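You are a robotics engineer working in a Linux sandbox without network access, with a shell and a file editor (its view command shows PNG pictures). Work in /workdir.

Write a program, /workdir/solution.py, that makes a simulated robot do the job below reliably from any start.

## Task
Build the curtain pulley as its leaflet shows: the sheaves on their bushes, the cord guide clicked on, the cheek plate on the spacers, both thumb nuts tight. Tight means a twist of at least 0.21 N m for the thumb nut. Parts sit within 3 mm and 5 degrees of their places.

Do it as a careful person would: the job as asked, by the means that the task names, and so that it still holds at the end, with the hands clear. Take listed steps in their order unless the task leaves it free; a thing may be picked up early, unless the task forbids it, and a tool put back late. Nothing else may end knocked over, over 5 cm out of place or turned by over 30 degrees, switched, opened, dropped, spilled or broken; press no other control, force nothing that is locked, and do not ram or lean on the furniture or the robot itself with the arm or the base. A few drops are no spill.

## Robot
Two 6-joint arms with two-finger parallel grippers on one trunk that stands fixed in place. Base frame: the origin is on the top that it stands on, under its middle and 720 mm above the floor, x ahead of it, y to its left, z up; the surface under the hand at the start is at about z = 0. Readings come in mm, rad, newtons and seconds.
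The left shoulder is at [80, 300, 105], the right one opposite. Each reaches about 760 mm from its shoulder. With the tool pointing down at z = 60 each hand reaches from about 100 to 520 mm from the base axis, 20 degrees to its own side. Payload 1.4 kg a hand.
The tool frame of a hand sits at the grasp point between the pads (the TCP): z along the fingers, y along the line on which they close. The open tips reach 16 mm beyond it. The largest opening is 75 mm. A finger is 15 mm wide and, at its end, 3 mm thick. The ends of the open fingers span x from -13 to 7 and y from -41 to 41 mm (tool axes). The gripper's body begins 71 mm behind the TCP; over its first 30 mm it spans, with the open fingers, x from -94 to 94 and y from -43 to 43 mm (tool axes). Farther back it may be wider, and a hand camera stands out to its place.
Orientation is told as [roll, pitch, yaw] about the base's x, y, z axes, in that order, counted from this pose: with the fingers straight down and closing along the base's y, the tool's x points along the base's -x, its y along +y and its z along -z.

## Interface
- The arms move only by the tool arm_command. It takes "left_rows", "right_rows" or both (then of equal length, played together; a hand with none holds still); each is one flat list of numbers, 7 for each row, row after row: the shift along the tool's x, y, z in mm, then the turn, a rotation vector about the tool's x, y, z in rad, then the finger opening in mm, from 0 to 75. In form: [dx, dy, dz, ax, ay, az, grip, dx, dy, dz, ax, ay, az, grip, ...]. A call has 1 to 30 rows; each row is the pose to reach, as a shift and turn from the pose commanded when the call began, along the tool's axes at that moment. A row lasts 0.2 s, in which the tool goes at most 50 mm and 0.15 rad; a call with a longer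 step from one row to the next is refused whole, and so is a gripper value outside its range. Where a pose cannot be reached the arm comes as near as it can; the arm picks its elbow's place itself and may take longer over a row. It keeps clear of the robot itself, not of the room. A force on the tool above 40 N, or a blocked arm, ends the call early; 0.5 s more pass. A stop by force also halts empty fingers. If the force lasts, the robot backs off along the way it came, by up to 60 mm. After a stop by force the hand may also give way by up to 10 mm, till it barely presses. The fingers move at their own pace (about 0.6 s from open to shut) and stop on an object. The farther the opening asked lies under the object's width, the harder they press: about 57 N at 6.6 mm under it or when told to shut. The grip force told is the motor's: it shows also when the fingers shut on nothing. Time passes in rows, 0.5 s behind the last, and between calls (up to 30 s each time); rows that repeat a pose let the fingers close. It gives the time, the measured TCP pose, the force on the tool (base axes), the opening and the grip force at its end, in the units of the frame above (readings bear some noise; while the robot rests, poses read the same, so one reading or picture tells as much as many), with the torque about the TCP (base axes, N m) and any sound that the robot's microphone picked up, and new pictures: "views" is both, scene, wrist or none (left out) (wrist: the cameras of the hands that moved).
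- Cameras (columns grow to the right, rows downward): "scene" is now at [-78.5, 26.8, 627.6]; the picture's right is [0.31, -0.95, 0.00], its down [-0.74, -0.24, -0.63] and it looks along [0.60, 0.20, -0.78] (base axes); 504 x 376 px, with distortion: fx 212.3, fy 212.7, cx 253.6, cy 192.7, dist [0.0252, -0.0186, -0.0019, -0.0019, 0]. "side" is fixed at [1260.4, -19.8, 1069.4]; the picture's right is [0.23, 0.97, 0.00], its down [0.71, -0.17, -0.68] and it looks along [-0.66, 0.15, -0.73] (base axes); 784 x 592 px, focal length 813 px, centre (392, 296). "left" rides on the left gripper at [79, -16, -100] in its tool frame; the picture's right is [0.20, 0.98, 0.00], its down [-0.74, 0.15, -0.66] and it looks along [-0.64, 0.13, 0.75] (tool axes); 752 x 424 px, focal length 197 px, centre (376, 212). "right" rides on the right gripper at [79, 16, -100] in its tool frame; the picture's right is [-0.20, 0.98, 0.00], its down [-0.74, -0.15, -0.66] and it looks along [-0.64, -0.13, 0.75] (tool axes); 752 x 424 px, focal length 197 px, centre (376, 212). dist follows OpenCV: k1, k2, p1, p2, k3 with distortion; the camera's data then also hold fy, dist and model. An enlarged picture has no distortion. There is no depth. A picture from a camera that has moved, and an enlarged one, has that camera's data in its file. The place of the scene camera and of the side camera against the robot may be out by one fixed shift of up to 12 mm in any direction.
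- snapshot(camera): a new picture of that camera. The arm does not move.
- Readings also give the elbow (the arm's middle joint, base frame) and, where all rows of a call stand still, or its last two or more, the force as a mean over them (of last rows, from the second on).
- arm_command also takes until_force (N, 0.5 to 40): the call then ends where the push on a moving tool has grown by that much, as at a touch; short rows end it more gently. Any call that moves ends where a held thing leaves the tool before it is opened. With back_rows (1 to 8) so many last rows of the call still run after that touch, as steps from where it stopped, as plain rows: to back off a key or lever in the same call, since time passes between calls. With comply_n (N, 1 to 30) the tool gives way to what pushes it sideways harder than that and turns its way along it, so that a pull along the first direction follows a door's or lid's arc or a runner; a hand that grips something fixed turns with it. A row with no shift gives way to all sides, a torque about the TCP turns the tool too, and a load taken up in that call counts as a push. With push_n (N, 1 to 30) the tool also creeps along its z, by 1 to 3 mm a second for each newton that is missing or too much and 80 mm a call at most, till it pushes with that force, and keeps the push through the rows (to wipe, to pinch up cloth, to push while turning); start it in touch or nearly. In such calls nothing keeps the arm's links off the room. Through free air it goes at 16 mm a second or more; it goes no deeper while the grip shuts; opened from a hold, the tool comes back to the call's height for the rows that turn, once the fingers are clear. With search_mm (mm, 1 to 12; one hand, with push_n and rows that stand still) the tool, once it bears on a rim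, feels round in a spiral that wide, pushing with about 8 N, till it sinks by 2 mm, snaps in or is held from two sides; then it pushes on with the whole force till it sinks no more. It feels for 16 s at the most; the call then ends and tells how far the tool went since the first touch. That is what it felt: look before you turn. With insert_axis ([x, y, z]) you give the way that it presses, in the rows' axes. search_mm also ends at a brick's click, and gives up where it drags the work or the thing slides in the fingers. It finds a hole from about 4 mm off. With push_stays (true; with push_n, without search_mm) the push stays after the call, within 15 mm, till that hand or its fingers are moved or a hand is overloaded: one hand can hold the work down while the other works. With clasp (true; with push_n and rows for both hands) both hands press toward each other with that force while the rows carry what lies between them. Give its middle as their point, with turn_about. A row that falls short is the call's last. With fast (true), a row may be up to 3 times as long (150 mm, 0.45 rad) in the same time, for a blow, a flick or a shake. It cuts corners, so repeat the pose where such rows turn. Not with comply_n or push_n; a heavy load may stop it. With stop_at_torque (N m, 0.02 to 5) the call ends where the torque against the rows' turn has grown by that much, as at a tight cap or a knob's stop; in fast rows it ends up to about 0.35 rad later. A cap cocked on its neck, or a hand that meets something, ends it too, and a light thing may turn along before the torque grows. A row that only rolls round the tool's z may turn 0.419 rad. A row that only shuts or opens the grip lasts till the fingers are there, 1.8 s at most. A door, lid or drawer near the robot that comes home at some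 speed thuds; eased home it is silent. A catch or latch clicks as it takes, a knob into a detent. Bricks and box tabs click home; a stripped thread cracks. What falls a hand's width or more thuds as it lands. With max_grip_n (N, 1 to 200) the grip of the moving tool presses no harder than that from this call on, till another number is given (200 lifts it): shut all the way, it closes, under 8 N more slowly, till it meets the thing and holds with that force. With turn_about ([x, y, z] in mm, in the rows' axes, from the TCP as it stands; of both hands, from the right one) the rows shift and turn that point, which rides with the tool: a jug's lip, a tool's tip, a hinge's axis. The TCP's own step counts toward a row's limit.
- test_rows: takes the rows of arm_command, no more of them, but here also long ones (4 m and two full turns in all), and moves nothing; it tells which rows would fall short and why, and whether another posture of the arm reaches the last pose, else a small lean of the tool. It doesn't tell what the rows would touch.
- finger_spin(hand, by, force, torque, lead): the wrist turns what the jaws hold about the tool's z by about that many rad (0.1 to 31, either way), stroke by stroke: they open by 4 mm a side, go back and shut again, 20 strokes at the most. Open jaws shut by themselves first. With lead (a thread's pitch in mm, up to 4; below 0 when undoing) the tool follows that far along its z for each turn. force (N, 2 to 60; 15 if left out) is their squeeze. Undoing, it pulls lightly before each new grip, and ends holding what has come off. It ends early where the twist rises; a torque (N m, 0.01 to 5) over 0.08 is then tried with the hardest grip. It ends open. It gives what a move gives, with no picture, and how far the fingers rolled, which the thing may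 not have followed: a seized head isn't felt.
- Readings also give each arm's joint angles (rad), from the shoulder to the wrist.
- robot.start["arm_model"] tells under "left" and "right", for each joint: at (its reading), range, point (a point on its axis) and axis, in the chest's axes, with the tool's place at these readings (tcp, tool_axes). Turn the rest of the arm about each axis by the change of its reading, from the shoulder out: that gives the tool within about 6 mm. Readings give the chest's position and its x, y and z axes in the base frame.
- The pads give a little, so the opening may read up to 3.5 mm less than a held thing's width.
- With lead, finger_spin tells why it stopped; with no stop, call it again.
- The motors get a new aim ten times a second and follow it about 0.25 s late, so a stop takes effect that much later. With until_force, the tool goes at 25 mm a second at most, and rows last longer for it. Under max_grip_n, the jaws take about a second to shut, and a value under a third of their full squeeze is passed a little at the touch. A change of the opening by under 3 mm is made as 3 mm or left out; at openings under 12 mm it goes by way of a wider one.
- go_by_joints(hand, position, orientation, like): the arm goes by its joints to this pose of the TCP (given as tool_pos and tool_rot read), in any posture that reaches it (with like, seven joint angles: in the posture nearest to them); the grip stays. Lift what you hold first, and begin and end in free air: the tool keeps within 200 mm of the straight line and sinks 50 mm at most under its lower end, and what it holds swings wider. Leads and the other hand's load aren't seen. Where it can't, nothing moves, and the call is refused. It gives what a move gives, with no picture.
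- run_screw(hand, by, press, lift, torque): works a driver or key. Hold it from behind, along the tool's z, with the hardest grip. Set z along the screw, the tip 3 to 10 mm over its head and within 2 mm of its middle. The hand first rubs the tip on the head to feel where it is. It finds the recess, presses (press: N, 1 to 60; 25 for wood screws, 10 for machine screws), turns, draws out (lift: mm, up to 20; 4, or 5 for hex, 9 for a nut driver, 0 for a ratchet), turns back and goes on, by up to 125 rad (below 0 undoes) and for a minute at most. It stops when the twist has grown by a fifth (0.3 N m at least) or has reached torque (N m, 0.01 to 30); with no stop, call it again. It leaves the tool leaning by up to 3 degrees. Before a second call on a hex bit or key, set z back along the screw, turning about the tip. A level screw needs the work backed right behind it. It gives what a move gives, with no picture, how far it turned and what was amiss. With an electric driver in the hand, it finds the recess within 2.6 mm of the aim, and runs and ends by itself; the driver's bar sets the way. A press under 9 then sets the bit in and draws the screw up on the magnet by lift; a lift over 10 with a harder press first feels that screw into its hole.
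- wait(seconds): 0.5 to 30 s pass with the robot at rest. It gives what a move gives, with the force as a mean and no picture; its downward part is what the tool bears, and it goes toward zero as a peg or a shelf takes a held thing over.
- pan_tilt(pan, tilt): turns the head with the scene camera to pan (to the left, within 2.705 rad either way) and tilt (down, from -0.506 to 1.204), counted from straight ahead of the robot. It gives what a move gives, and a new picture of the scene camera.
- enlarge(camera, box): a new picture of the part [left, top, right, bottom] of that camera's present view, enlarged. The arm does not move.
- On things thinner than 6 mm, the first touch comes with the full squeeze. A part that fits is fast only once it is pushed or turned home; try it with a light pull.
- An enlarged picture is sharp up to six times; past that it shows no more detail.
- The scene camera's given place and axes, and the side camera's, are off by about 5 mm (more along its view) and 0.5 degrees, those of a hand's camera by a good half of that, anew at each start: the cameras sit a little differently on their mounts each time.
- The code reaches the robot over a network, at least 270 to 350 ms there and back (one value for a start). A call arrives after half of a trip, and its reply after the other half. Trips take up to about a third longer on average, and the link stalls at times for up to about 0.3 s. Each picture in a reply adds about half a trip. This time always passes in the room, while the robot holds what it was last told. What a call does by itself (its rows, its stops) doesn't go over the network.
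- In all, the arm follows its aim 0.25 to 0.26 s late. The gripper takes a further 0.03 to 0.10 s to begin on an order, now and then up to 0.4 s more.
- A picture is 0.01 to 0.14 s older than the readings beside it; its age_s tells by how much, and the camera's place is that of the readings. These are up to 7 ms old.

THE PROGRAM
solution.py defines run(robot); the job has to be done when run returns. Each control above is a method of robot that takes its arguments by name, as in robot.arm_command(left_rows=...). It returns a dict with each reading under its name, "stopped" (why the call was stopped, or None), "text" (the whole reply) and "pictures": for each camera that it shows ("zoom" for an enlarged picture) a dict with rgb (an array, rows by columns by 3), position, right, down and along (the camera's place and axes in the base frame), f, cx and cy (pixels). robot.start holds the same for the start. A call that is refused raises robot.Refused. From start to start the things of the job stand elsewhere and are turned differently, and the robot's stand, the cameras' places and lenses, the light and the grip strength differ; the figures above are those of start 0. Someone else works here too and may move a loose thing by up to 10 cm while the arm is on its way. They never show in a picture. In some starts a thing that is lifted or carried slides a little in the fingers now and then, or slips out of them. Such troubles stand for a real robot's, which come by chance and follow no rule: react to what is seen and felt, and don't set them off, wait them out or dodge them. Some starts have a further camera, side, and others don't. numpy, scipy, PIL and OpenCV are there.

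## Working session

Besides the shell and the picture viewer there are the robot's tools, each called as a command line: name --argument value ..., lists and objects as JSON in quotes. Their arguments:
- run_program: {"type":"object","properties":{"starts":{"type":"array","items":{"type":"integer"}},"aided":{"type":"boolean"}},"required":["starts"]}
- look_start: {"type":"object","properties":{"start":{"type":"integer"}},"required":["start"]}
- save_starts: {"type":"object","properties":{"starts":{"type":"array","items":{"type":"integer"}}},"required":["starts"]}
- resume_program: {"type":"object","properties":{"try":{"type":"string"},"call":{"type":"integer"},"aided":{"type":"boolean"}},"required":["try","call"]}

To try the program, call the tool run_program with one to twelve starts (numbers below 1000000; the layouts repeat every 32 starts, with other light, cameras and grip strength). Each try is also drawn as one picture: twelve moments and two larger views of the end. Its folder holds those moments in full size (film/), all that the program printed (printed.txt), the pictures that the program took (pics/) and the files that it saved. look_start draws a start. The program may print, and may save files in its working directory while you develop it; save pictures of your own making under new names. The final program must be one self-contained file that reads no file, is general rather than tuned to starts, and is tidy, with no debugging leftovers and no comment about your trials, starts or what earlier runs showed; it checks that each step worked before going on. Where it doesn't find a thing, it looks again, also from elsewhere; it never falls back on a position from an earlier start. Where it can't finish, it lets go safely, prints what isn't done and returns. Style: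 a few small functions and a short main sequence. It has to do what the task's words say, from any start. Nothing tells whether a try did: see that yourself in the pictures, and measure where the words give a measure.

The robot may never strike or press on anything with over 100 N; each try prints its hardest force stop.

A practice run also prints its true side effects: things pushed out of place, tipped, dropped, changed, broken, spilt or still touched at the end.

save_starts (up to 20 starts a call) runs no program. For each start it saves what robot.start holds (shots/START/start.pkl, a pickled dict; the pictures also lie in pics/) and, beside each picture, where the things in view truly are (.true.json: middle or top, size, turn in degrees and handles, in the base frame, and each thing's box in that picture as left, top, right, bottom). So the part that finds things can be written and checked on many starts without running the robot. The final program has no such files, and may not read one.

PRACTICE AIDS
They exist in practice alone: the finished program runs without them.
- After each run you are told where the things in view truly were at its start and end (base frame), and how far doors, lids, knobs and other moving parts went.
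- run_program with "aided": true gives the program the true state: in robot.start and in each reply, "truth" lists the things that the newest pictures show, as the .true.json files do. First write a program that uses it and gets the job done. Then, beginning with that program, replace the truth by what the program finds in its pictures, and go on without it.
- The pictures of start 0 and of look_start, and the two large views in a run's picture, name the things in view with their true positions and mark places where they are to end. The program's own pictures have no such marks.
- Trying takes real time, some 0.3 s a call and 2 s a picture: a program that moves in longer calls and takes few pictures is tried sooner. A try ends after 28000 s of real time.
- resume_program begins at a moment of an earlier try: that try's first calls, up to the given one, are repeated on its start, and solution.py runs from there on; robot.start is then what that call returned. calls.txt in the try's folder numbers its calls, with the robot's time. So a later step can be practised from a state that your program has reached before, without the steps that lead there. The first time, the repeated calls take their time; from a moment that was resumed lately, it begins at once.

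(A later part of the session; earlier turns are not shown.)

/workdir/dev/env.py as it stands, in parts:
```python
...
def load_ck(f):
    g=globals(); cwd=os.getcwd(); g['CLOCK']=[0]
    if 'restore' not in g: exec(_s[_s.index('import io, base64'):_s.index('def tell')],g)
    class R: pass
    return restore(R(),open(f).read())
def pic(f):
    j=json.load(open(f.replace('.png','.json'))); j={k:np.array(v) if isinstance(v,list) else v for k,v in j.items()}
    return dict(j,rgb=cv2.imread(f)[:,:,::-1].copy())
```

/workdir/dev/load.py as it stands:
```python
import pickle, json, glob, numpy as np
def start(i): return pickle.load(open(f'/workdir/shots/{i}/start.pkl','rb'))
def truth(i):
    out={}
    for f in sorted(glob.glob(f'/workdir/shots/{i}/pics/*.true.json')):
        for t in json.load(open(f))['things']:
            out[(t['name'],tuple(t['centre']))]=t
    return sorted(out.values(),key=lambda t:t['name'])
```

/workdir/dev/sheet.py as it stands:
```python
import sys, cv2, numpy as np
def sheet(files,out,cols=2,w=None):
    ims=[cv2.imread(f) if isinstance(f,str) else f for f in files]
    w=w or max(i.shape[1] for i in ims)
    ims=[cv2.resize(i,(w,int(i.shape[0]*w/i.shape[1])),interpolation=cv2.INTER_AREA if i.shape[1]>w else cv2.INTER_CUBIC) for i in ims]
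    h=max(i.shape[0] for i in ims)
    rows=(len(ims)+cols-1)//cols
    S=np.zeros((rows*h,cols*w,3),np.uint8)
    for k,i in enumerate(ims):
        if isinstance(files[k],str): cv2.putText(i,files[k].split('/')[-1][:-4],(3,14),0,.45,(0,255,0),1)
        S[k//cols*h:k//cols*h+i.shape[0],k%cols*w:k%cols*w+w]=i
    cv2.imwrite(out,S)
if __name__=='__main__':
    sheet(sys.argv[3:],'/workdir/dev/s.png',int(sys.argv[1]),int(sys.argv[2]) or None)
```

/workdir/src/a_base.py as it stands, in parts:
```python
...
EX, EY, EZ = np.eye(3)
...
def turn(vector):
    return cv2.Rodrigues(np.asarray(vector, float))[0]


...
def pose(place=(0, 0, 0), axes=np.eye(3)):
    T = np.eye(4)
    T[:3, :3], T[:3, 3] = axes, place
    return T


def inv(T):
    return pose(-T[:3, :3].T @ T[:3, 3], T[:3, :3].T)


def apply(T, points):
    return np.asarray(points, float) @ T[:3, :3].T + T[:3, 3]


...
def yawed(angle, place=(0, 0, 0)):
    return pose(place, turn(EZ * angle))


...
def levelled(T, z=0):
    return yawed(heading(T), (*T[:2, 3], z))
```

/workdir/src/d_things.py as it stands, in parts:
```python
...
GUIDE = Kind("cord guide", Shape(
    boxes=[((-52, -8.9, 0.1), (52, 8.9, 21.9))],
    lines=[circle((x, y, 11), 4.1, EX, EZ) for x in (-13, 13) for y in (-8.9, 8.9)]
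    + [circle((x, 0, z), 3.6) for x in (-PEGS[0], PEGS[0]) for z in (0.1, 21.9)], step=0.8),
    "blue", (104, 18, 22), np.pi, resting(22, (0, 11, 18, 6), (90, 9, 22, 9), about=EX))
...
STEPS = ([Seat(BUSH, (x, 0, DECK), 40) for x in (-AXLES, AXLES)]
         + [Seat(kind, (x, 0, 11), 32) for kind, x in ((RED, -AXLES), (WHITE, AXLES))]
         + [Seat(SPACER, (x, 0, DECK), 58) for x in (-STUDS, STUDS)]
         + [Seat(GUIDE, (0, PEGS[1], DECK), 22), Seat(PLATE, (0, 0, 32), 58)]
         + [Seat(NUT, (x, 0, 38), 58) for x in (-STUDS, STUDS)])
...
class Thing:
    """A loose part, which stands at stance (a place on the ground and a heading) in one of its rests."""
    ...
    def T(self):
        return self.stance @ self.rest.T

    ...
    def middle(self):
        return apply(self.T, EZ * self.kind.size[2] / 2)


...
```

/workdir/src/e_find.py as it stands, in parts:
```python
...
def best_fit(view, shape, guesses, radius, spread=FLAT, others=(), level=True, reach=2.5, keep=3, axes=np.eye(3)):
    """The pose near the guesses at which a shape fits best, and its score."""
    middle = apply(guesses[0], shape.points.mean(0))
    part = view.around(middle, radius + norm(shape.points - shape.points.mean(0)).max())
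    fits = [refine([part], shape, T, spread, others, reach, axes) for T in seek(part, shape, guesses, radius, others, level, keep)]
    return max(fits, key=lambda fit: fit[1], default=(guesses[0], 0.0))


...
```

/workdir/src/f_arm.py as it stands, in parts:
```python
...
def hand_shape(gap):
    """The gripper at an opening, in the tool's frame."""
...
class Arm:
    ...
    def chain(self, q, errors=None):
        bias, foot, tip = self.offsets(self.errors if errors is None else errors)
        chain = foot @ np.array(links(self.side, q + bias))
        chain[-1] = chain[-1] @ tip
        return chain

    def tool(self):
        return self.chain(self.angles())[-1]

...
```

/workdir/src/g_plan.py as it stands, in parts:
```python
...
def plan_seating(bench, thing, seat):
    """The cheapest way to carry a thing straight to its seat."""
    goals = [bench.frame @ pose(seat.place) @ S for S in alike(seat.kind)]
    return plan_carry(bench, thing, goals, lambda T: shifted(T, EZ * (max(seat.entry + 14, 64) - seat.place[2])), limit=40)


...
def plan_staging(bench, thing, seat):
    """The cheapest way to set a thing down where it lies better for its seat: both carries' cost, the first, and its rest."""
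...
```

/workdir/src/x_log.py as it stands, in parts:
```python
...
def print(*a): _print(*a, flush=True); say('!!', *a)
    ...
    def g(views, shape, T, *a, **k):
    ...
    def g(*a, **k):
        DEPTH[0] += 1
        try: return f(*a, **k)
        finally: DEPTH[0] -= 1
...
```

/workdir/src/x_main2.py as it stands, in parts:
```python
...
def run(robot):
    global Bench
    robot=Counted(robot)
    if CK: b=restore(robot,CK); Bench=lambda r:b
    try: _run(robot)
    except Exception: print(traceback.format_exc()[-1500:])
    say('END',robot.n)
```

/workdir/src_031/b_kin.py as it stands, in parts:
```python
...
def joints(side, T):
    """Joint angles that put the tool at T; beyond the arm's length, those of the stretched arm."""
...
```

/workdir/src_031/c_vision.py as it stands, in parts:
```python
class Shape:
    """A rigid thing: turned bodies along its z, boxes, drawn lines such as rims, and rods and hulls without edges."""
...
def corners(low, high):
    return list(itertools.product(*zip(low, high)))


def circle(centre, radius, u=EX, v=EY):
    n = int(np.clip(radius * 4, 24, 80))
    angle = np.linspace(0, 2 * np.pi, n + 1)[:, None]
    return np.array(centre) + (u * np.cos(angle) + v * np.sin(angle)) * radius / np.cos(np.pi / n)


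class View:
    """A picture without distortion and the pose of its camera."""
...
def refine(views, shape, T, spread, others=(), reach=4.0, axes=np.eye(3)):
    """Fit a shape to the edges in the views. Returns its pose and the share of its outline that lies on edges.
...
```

View /workdir/runs/033_start37/film.png

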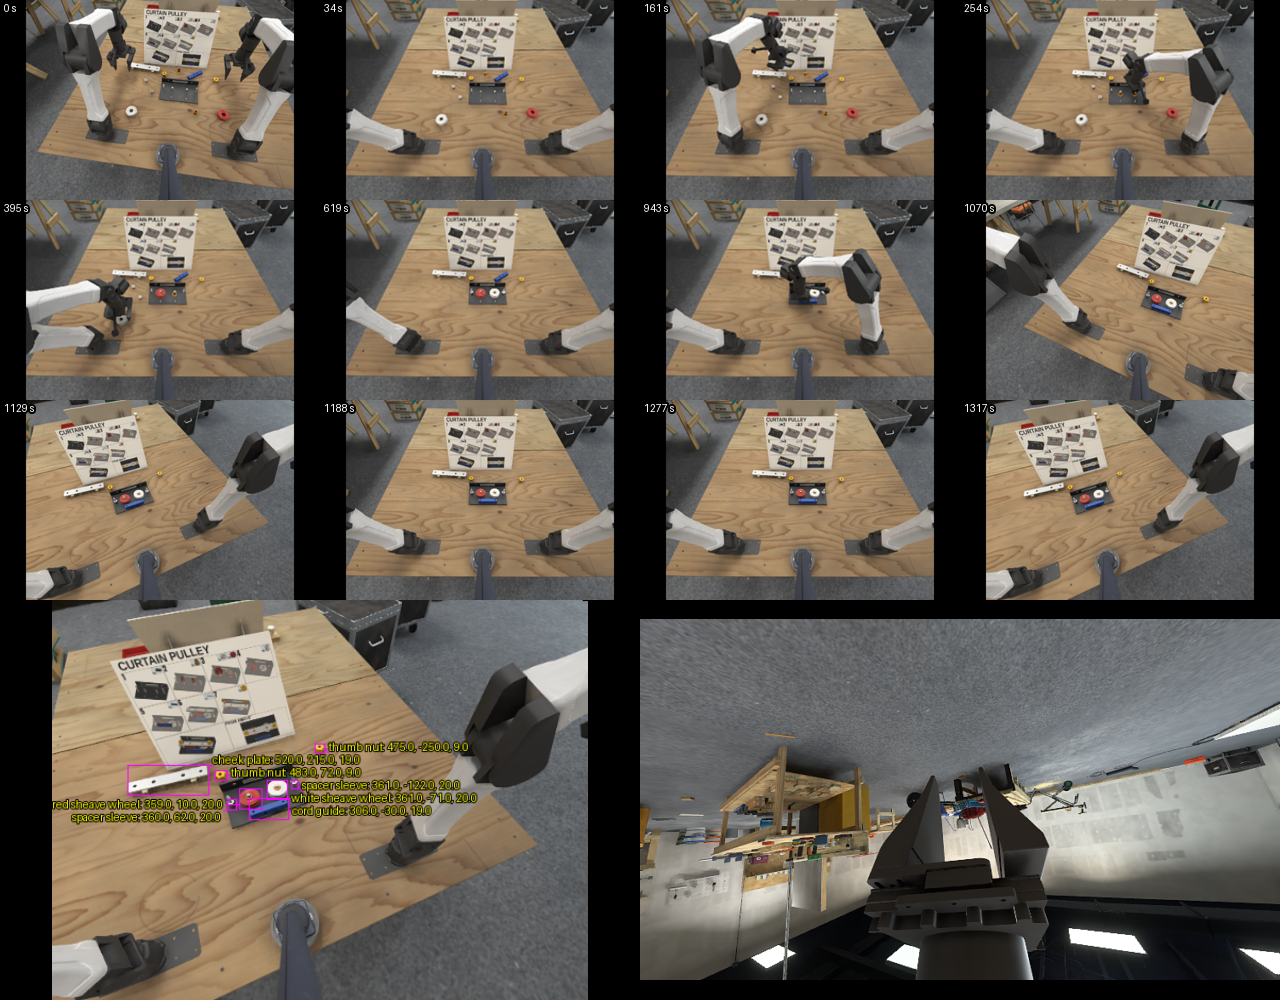

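```bash
cd /workdir/dev && cat > t_guide.py <<'EOF'
from env import *
from load import truth
for s in (34,48,61,35,37,54,58):
    f=sorted(glob.glob('/workdir/runs/033_start%d/ck_*cordguide.txt'%s))[0]
    b=load_ck(f); th=[t for t in b.loose if t.kind is GUIDE][0]; seat=STEPS[6]
    tr=[x for x in truth(s%32) if 'guide' in x['name']][0]
    cost,first,rest=plan_staging(b,th,seat)
    Ttrue=yawed(np.radians(tr['yaw']))@pose(axes=turn(EX*np.pi/2))
    M=inv(pose(axes=th.T[:3,:3]))@Ttrue   # true axes in model
    moved=Thing(GUIDE,rest,levelled(first.end@first.hold@inv(rest.T)))
    held0=inv(first.start)@pose(th.T[:3,3],th.T[:3,:3])  # actual (unflipped) pose in hand
    after=first.end@held0@M
    b.loose=[moved if o is th else o for o in b.loose]
    c=plan_seating(b,moved,seat)
    fin=inv(b.frame)@c.end@inv(c.start)@after
    print(s,tr['centre'],th.middle.round(),'truth yaw',tr['yaw'],first.arm.name,'%.0f'%first.cost,c.arm.name,'z up %.2f'%fin[2,2],'x along frame %.2f'%fin[0,0])
EOF
python3 t_guide.py; python3 sheet.py 3 600 ../runs/033_start37/f18[1-4]_cord* ../runs/033_start37/f19[02]_cord*
```

```text
34 [495.0, 81.0, 9.0] [499.  90.   9.] truth yaw 36.0 left 2 left z up 0.87 x along frame -1.00
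48 [57.0, 71.0, 9.0] [60. 65.  9.] truth yaw 127.0 right 7 left z up 0.87 x along frame 1.00
61 [37.0, -119.0, 9.0] [  46. -126.    9.] truth yaw 157.0 right 2 left z up 0.87 x along frame -1.00
35 [182.0, -142.0, 9.0] [ 188. -144.    9.] truth yaw 171.0 right 1 right z up 0.87 x along frame 1.00
37 [501.0, -124.0, 9.0] [ 508. -134.    9.] truth yaw -53.0 right 1 right z up -0.87 x along frame 1.00
54 [140.0, 38.0, 9.0] [138.  45.   9.] truth yaw -67.0 left 1 left z up -0.87 x along frame -1.00
58 [109.0, 163.0, 9.0] [106. 161.   9.] truth yaw -147.0 left 1 left z up -0.87 x along frame -1.00
```

View /workdir/dev/s.png

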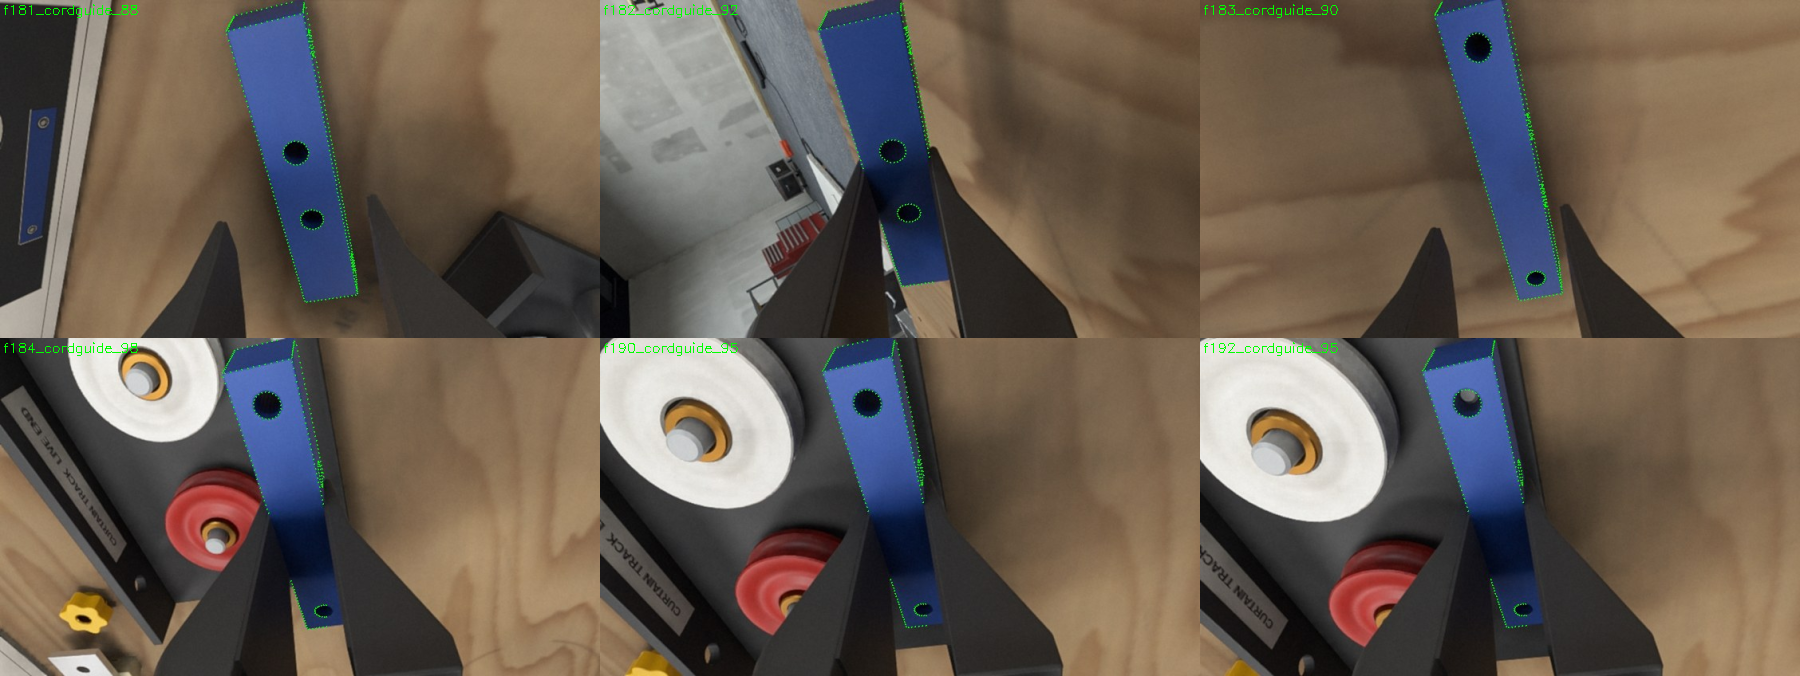

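```bash
cd /workdir && for s in 34 48 61 35 37 54 58; do echo $s $(awk '/CHECKPOINT.*cord/{f=1} f&&/fit cord/{print $5}' runs/033_start$s/trace.txt | head -8 | tr -d '[]' | tr '\n' ' '); done; for s in 34 37; do grep -n "enlarge" runs/033_start$s/calls.txt | wc -l; ls runs/033_start$s/pics/*zoom.png | wc -l; done; ls runs/033_start37/pics | sed -n 400,404p; sed -n 346,375p runs/033_start37/calls.txt
```

```text
34 179 180 181 182 184 186 188 190
48 164 165 166 167 169 171 173 175
61 158 159 160 161 163 165 167 169
35 221 222 223 224 226 228 230 232
37 181 182 183 184 186 188 190 192
54 176 177 178 179 181 183 185 187
58 165 166 167 168 170 172 174 176
337
337
685
685
277_zoom.png
278_zoom.json
278_zoom.png
280_zoom.json
280_zoom.png
346 607.7 s arm_command
347 608.0 s enlarge
348 608.5 s enlarge
349 612.2 s arm_command
350 619.1 s arm_command
351 621.8 s arm_command
352 628.7 s arm_command
353 634.3 s arm_command
354 634.6 s enlarge
355 636.1 s arm_command
356 637.2 s arm_command
357 638.2 s arm_command
358 639.8 s arm_command
359 640.9 s arm_command
360 646.7 s arm_command
361 647.1 s enlarge
362 649.1 s arm_command
363 650.2 s arm_command
364 651.2 s arm_command
365 652.3 s arm_command
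366 653.3 s arm_command
367 654.4 s arm_command
368 655.4 s arm_command
369 656.9 s arm_command
370 658.7 s arm_command
371 660.1 s arm_command
372 664.4 s arm_command
373 664.8 s enlarge
374 666.3 s arm_command
375 667.3 s arm_command
```

```bash
cd /workdir/dev && cat > t_guide2.py <<'EOF'
import re,glob,cv2,numpy as np,subprocess
files=[]
for s in (34,48,61,35,37,54,58):
    d='/workdir/runs/033_start%d/'%s
    ck=int(re.findall(r'ck_(\d+)',sorted(glob.glob(d+'ck_*cordguide.txt'))[0])[0])
    calls=[int(l.split()[0]) for l in open(d+'calls.txt') if 'enlarge' in l and int(l.split()[0])>ck][:4]
    print(s,calls)
    files+=[d+'pics/%03d_zoom.png'%c for c in (calls[2],)]
subprocess.run(['python3','sheet.py','3','640']+files)
EOF
python3 t_guide2.py
```

```text
34 [408, 415, 428, 438]
48 [325, 336, 350, 358]
61 [316, 324, 338, 348]
35 [558, 565, 574, 583]
37 [354, 361, 373, 385]
54 [319, 326, 334, 341]
58 [397, 405, 418, 429][ WARN:0@0.021] global loadsave.cpp:275 findDecoder imread_('/workdir/runs/033_start48/pics/350_zoom.png'): can't open/read file: check file path/integrity
[ WARN:0@0.021] global loadsave.cpp:275 findDecoder imread_('/workdir/runs/033_start61/pics/338_zoom.png'): can't open/read file: check file path/integrity
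[ WARN:0@0.021] global loadsave.cpp:275 findDecoder imread_('/workdir/runs/033_start35/pics/574_zoom.png'): can't open/read file: check file path/integrity
[ WARN:0@0.021] global loadsave.cpp:275 findDecoder imread_('/workdir/runs/033_start37/pics/373_zoom.png'): can't open/read file: check file path/integrity
[ WARN:0@0.021] global loadsave.cpp:275 findDecoder imread_('/workdir/runs/033_start54/pics/334_zoom.png'): can't open/read file: check file path/integrity
[ WARN:0@0.021] global loadsave.cpp:275 findDecoder imread_('/workdir/runs/033_start58/pics/418_zoom.png'): can't open/read file: check file path/integrity
Traceback (most recent call last):
  File "/workdir/dev/sheet.py", line 14, in <module>
    sheet(sys.argv[3:],'/workdir/dev/s.png',int(sys.argv[1]),int(sys.argv[2]) or None)
    ~~~~~^^^^^^^^^^^^^^^^^^^^^^^^^^^^^^^^^^^^^^^^^^^^^^^^^^^^^^^^^^^^^^^^^^^^^^^^^^^^^
  File "/workdir/dev/sheet.py", line 5, in sheet
    ims=[cv2.resize(i,(w,int(i.shape[0]*w/i.shape[1])),interpolation=cv2.INTER_AREA if i.shape[1]>w else cv2.INTER_CUBIC) for i in ims]
                             ^^^^^^^
AttributeError: 'NoneType' object has no attribute 'shape'
```

View /workdir/dev/s.png

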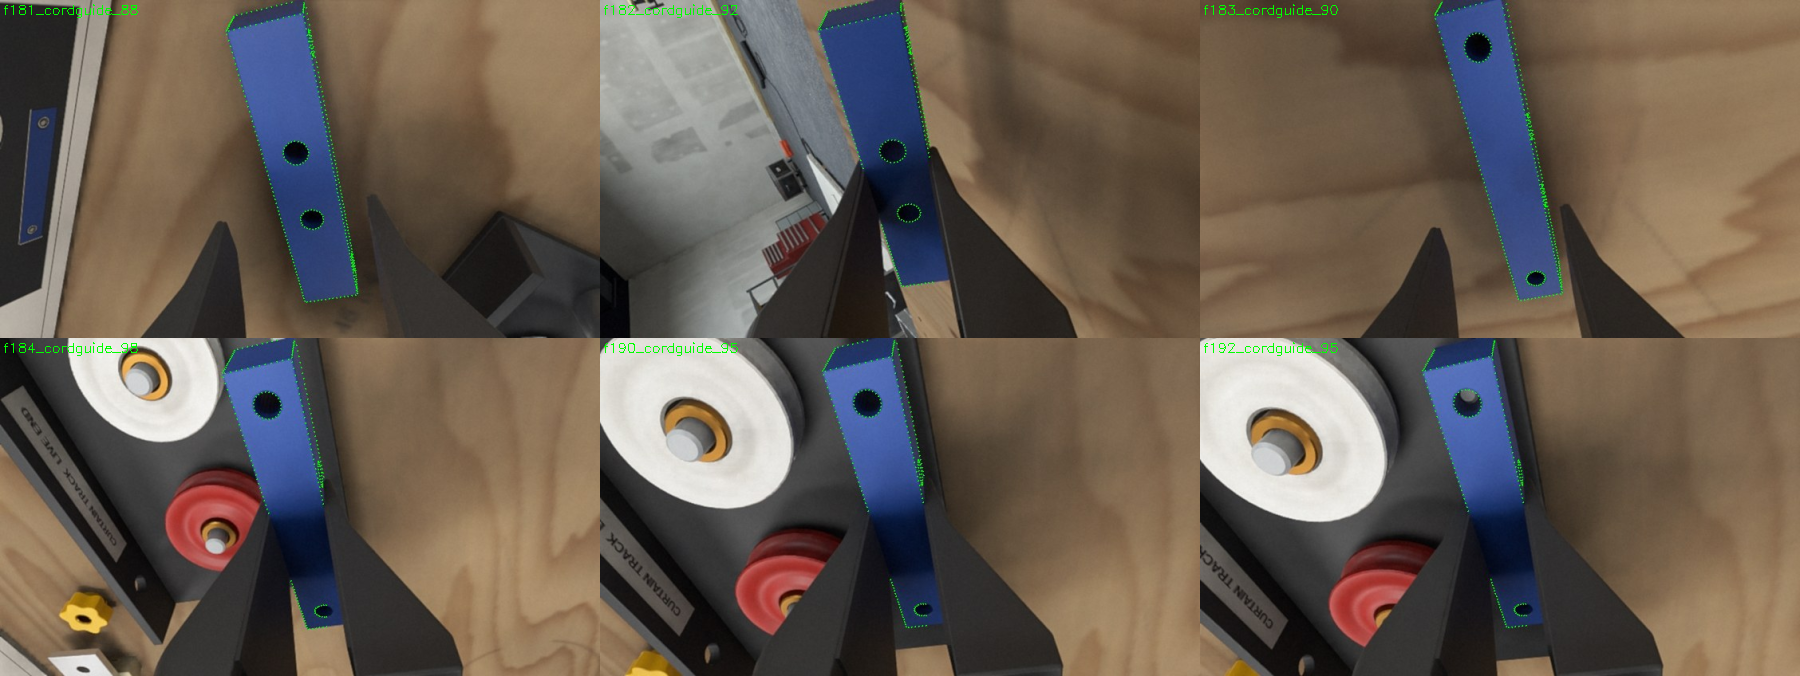

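```bash
cd /workdir/dev && cat > t_guide2.py <<'EOF'
import re,glob,cv2,numpy as np,subprocess,sys
files=[]
for s in (34,48,61,35,37,54,58):
    d='/workdir/runs/033_start%d/'%s
    ck=int(re.findall(r'ck_(\d+)',sorted(glob.glob(d+'ck_*cordguide.txt'))[0])[0])
    en=[int(l.split()[0]) for l in open(d+'calls.txt') if 'enlarge' in l]
    zs=sorted(glob.glob(d+'pics/*_zoom.png'),key=lambda f:int(f.split('/')[-1].split('_')[0]))
    k=[i for i,c in enumerate(en) if c>ck][int(sys.argv[1])]
    print(s,zs[k],len(en),len(zs))
    files+=[zs[k]]
subprocess.run(['python3','sheet.py','3','640']+files)
EOF
python3 t_guide2.py 2
```

```text
34 /workdir/runs/033_start34/pics/472_zoom.png 337 337
48 /workdir/runs/033_start48/pics/392_zoom.png 284 284
61 /workdir/runs/033_start61/pics/379_zoom.png 265 265
35 /workdir/runs/033_start35/pics/623_zoom.png 605 605
37 /workdir/runs/033_start37/pics/416_zoom.png 685 685
54 /workdir/runs/033_start54/pics/375_zoom.png 673 673
58 /workdir/runs/033_start58/pics/459_zoom.png 713 713
```

View /workdir/dev/s.png

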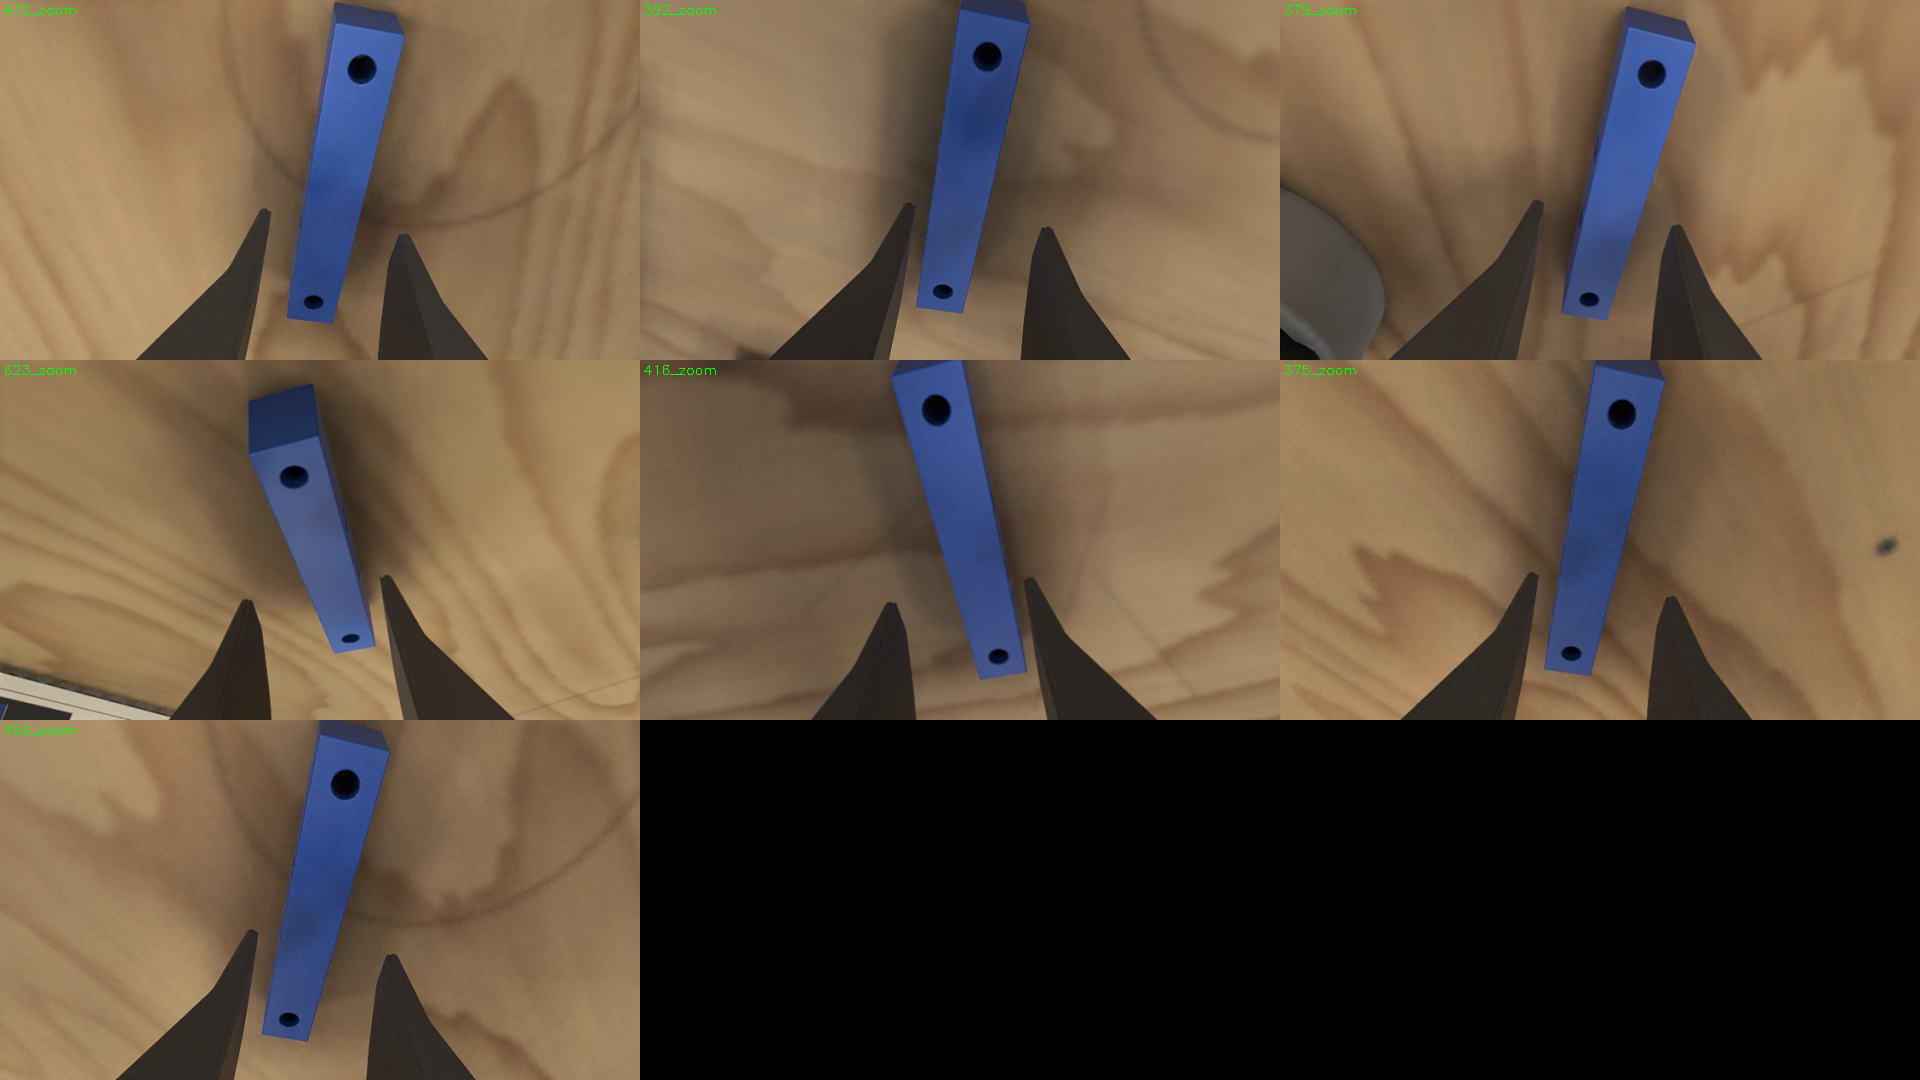

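```bash
cd /workdir/dev && cat > t_guide3.py <<'EOF'
from env import *
import re
rows=[]
for which in (2,0):
  ims=[]
  for s in (34,48,61,35,37,54,58):
    d='/workdir/runs/033_start%d/'%s
    ck=int(re.findall(r'ck_(\d+)',sorted(glob.glob(d+'ck_*cordguide.txt'))[0])[0])
    en=[int(l.split()[0]) for l in open(d+'calls.txt') if 'enlarge' in l]
    zs=sorted(glob.glob(d+'pics/*_zoom.png'),key=lambda f:int(f.split('/')[-1].split('_')[0]))
    k=[i for i,c in enumerate(en) if c>ck][which]
    im=cv2.imread(zs[k]); g=cv2.GaussianBlur(im.astype(np.float32),(0,0),1)
    blue=(g[...,0]>g[...,2]*1.3)&(g[...,0]>50)
    n,l,st,_=cv2.connectedComponentsWithStats((~blue).astype(np.uint8))
    c=[i for i in range(1,n) if 150<st[i,4]<2500 and .6<st[i,2]/st[i,3]<1.7]; i=max(c,key=lambda i:st[i,4]); x,y=st[i,0]+st[i,2]//2,st[i,1]+st[i,3]//2
    p=cv2.copyMakeBorder(im,60,60,60,60,0); h=34 if which else 55
    crop=p[y+60-h:y+60+h,x+60-h:x+60+h]; crop=(255*(crop/255.)**.55).astype(np.uint8)
    ims.append(cv2.resize(crop,(270,270),interpolation=cv2.INTER_CUBIC))
  rows.append(np.hstack(ims))
cv2.imwrite('s.png',np.vstack(rows))
EOF
python3 t_guide3.py; ls /workdir/runs/00[1-5]*/ -d; ls /workdir/runs/001*/pics | head -30
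```

```text
/workdir/runs/003_start1/
/workdir/runs/004_start1/
/workdir/runs/005_start1/ls: cannot access '/workdir/runs/001*/pics': No such file or directory
```

View /workdir/dev/s.png

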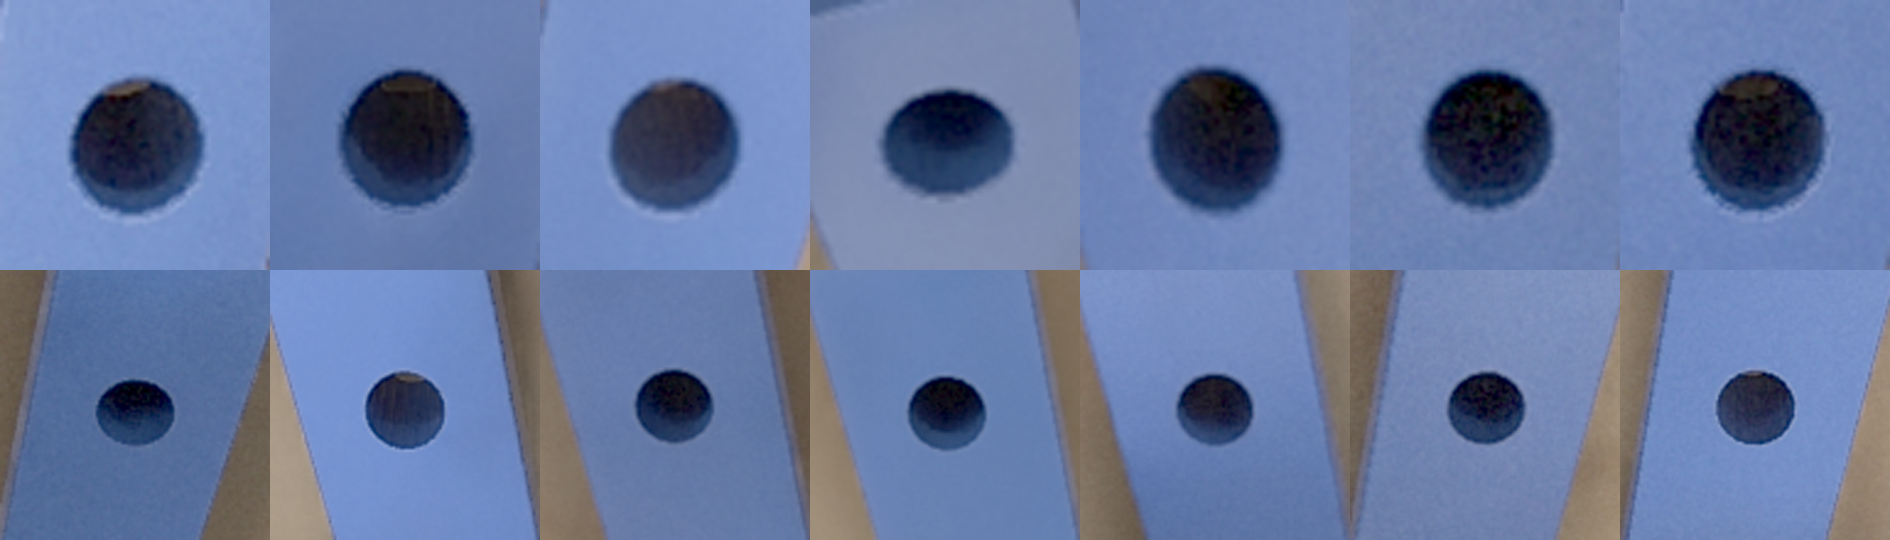

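```bash
cd /workdir && ls runs; ls runs/003_start1/pics runs/004_start1/pics | head -60; cat runs/001_start*/calls.txt runs/002_start*/calls.txt 2>/dev/null | head -30
```

```text
003_start1
004_start1
005_start1
006_start1
007_start1
008_start0
008_start12
008_start13
008_start15
008_start18
008_start2
008_start21
008_start25
008_start3
008_start31
008_start6
008_start9
009_start1
010_start1
011_start1
012_start1
013_start1
014_start1
015_start1
016_start1
017_start1
018_start1
019_start1
020_start1
021_start1
022_start1
023_start1
024_start1
025_start1
026_start1
027_start1
028_start1
029_start1
030_start1
031_start1
032_start47
033_start32
033_start34
033_start35
033_start37
033_start45
033_start48
033_start54
033_start58
033_start61
033_start63
runs/003_start1/pics:
000_left.json
000_left.png
000_right.json
000_right.png
000_scene.json
000_scene.png
000_side.json
000_side.png
001_zoom.json
001_zoom.png
002_zoom.json
002_zoom.png
003_zoom.json
003_zoom.png
004_zoom.json
004_zoom.png
005_zoom.json
005_zoom.png
006_zoom.json
006_zoom.png
007_zoom.json
007_zoom.png

runs/004_start1/pics:
000_left.json
000_left.png
000_right.json
000_right.png
000_scene.json
000_scene.png
000_side.json
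000_side.png
063_left.json
063_left.png
064_zoom.json
064_zoom.png
065_zoom.json
065_zoom.png
066_zoom.json
066_zoom.png
```

```bash
cd /workdir/dev && python3 sheet.py 3 640 ../runs/003_start1/pics/00[1-6]_zoom.png
```

```text
(no output)
```

View /workdir/dev/s.png

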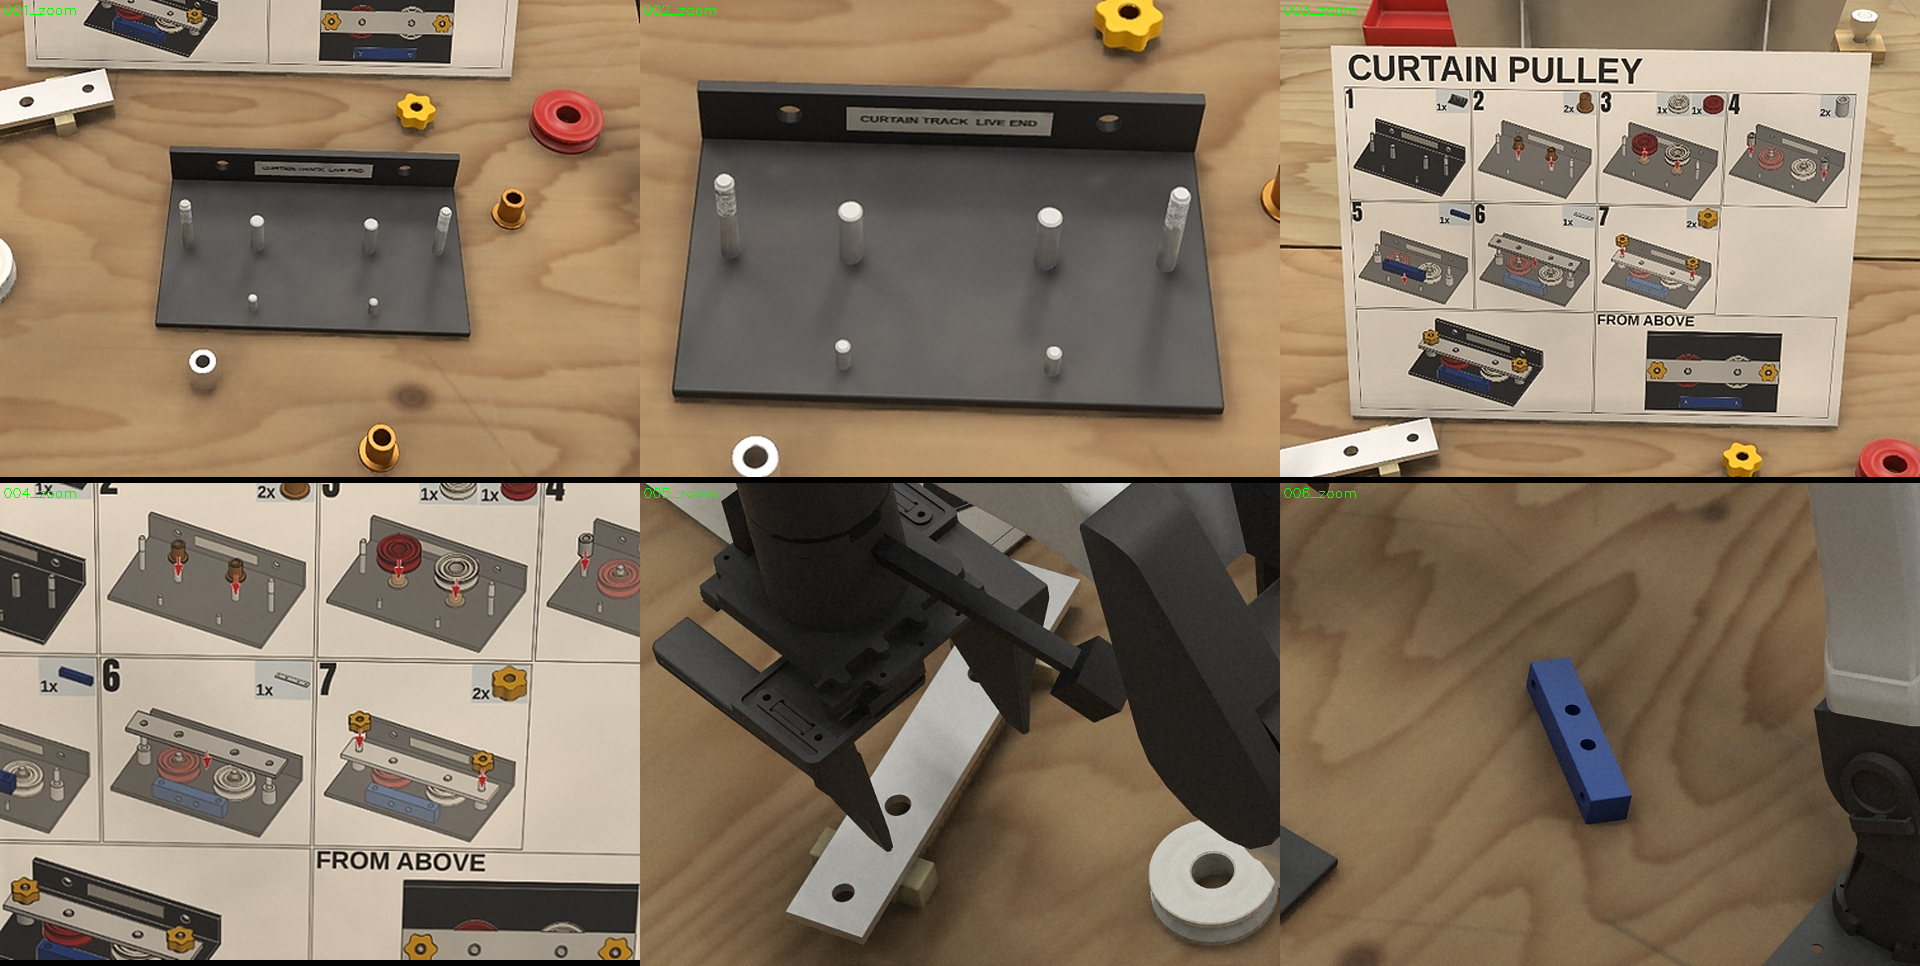

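```bash
cd /workdir/dev && cat > t_guide4.py <<'EOF'
from env import *
from load import truth
import re
BOX=Shape(boxes=[((-52,-8.9,0.1),(52,8.9,21.9))],step=.5)
def HOLES(): return Shape(lines=[circle((x,y,11),4.1,EX,EZ) for x in (-13,13) for y in (-8.9,8.9)],hulls=[corners((-52,-8.9,.1),(52,8.9,21.9))],step=.3)
for s in (34,48,61,35,37,54,58):
    d='/workdir/runs/033_start%d/'%s
    f=sorted(glob.glob(d+'ck_*cordguide.txt'))[0]; ck=int(re.findall(r'ck_(\d+)',f)[0])
    b=load_ck(f); th=[t for t in b.loose if t.kind is GUIDE][0]
    tr=[x for x in truth(s%32) if 'guide' in x['name']][0]
    Ttrue=yawed(np.radians(tr['yaw']))@pose(axes=turn(EX*np.pi/2)); sign=np.sign(th.T[:3,2]@Ttrue[:3,2])
    cost,first,rest=plan_staging(b,th,STEPS[6]); arm=first.arm
    en=[int(l.split()[0]) for l in open(d+'calls.txt') if 'enlarge' in l]
    zs=sorted(glob.glob(d+'pics/*_zoom.png'),key=lambda f:int(f.split('/')[-1].split('_')[0]))
    k=[i for i,c in enumerate(en) if c>ck][0]
    v=View(pic(zs[k])); tool=arm.chain(joints(arm.side,v.told@inv(arm.told_mount)))[-1]; v.camera=tool@arm.mount
    oth=[(hand_shape(40.0),tool)]
    T,sc=best_fit(v,GUIDE.shape,[th.T],20,[4,4,4,.02,.02,.1],oth,level=False)
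    B,s1=refine([v],BOX,T,[1,1,1,.01,.01,.01],oth,.6)
    H,s2=refine([v],HOLES(),B,[1,.001,1,1e-5,1e-5,1e-5],oth,1)
    e=(inv(B)@H)[:3,3]
    print(s,'%.2f %.2f %.2f'%(sc,s1,s2),'dz along true z %.2f'%(e[2]*sign),'dx %.2f'%e[0],'cam side',np.sign(apply(inv(B),v.camera[:3,3])[2]-11)*sign)
EOF
python3 t_guide4.py
```

```text
34 0.94 0.98 1.00 dz along true z 0.06 dx 0.08 cam side 1.0
48 0.95 0.93 1.00 dz along true z -0.05 dx 0.06 cam side -1.0
61 0.92 0.92 0.99 dz along true z 0.11 dx -0.26 cam side 1.0
35 0.92 0.91 1.00 dz along true z 0.02 dx -0.11 cam side 1.0
37 0.92 0.90 0.84 dz along true z -0.06 dx -0.00 cam side 1.0
54 0.92 0.99 1.00 dz along true z 0.04 dx 0.02 cam side 1.0
58 0.96 0.96 1.00 dz along true z 0.07 dx -0.13 cam side 1.0
```

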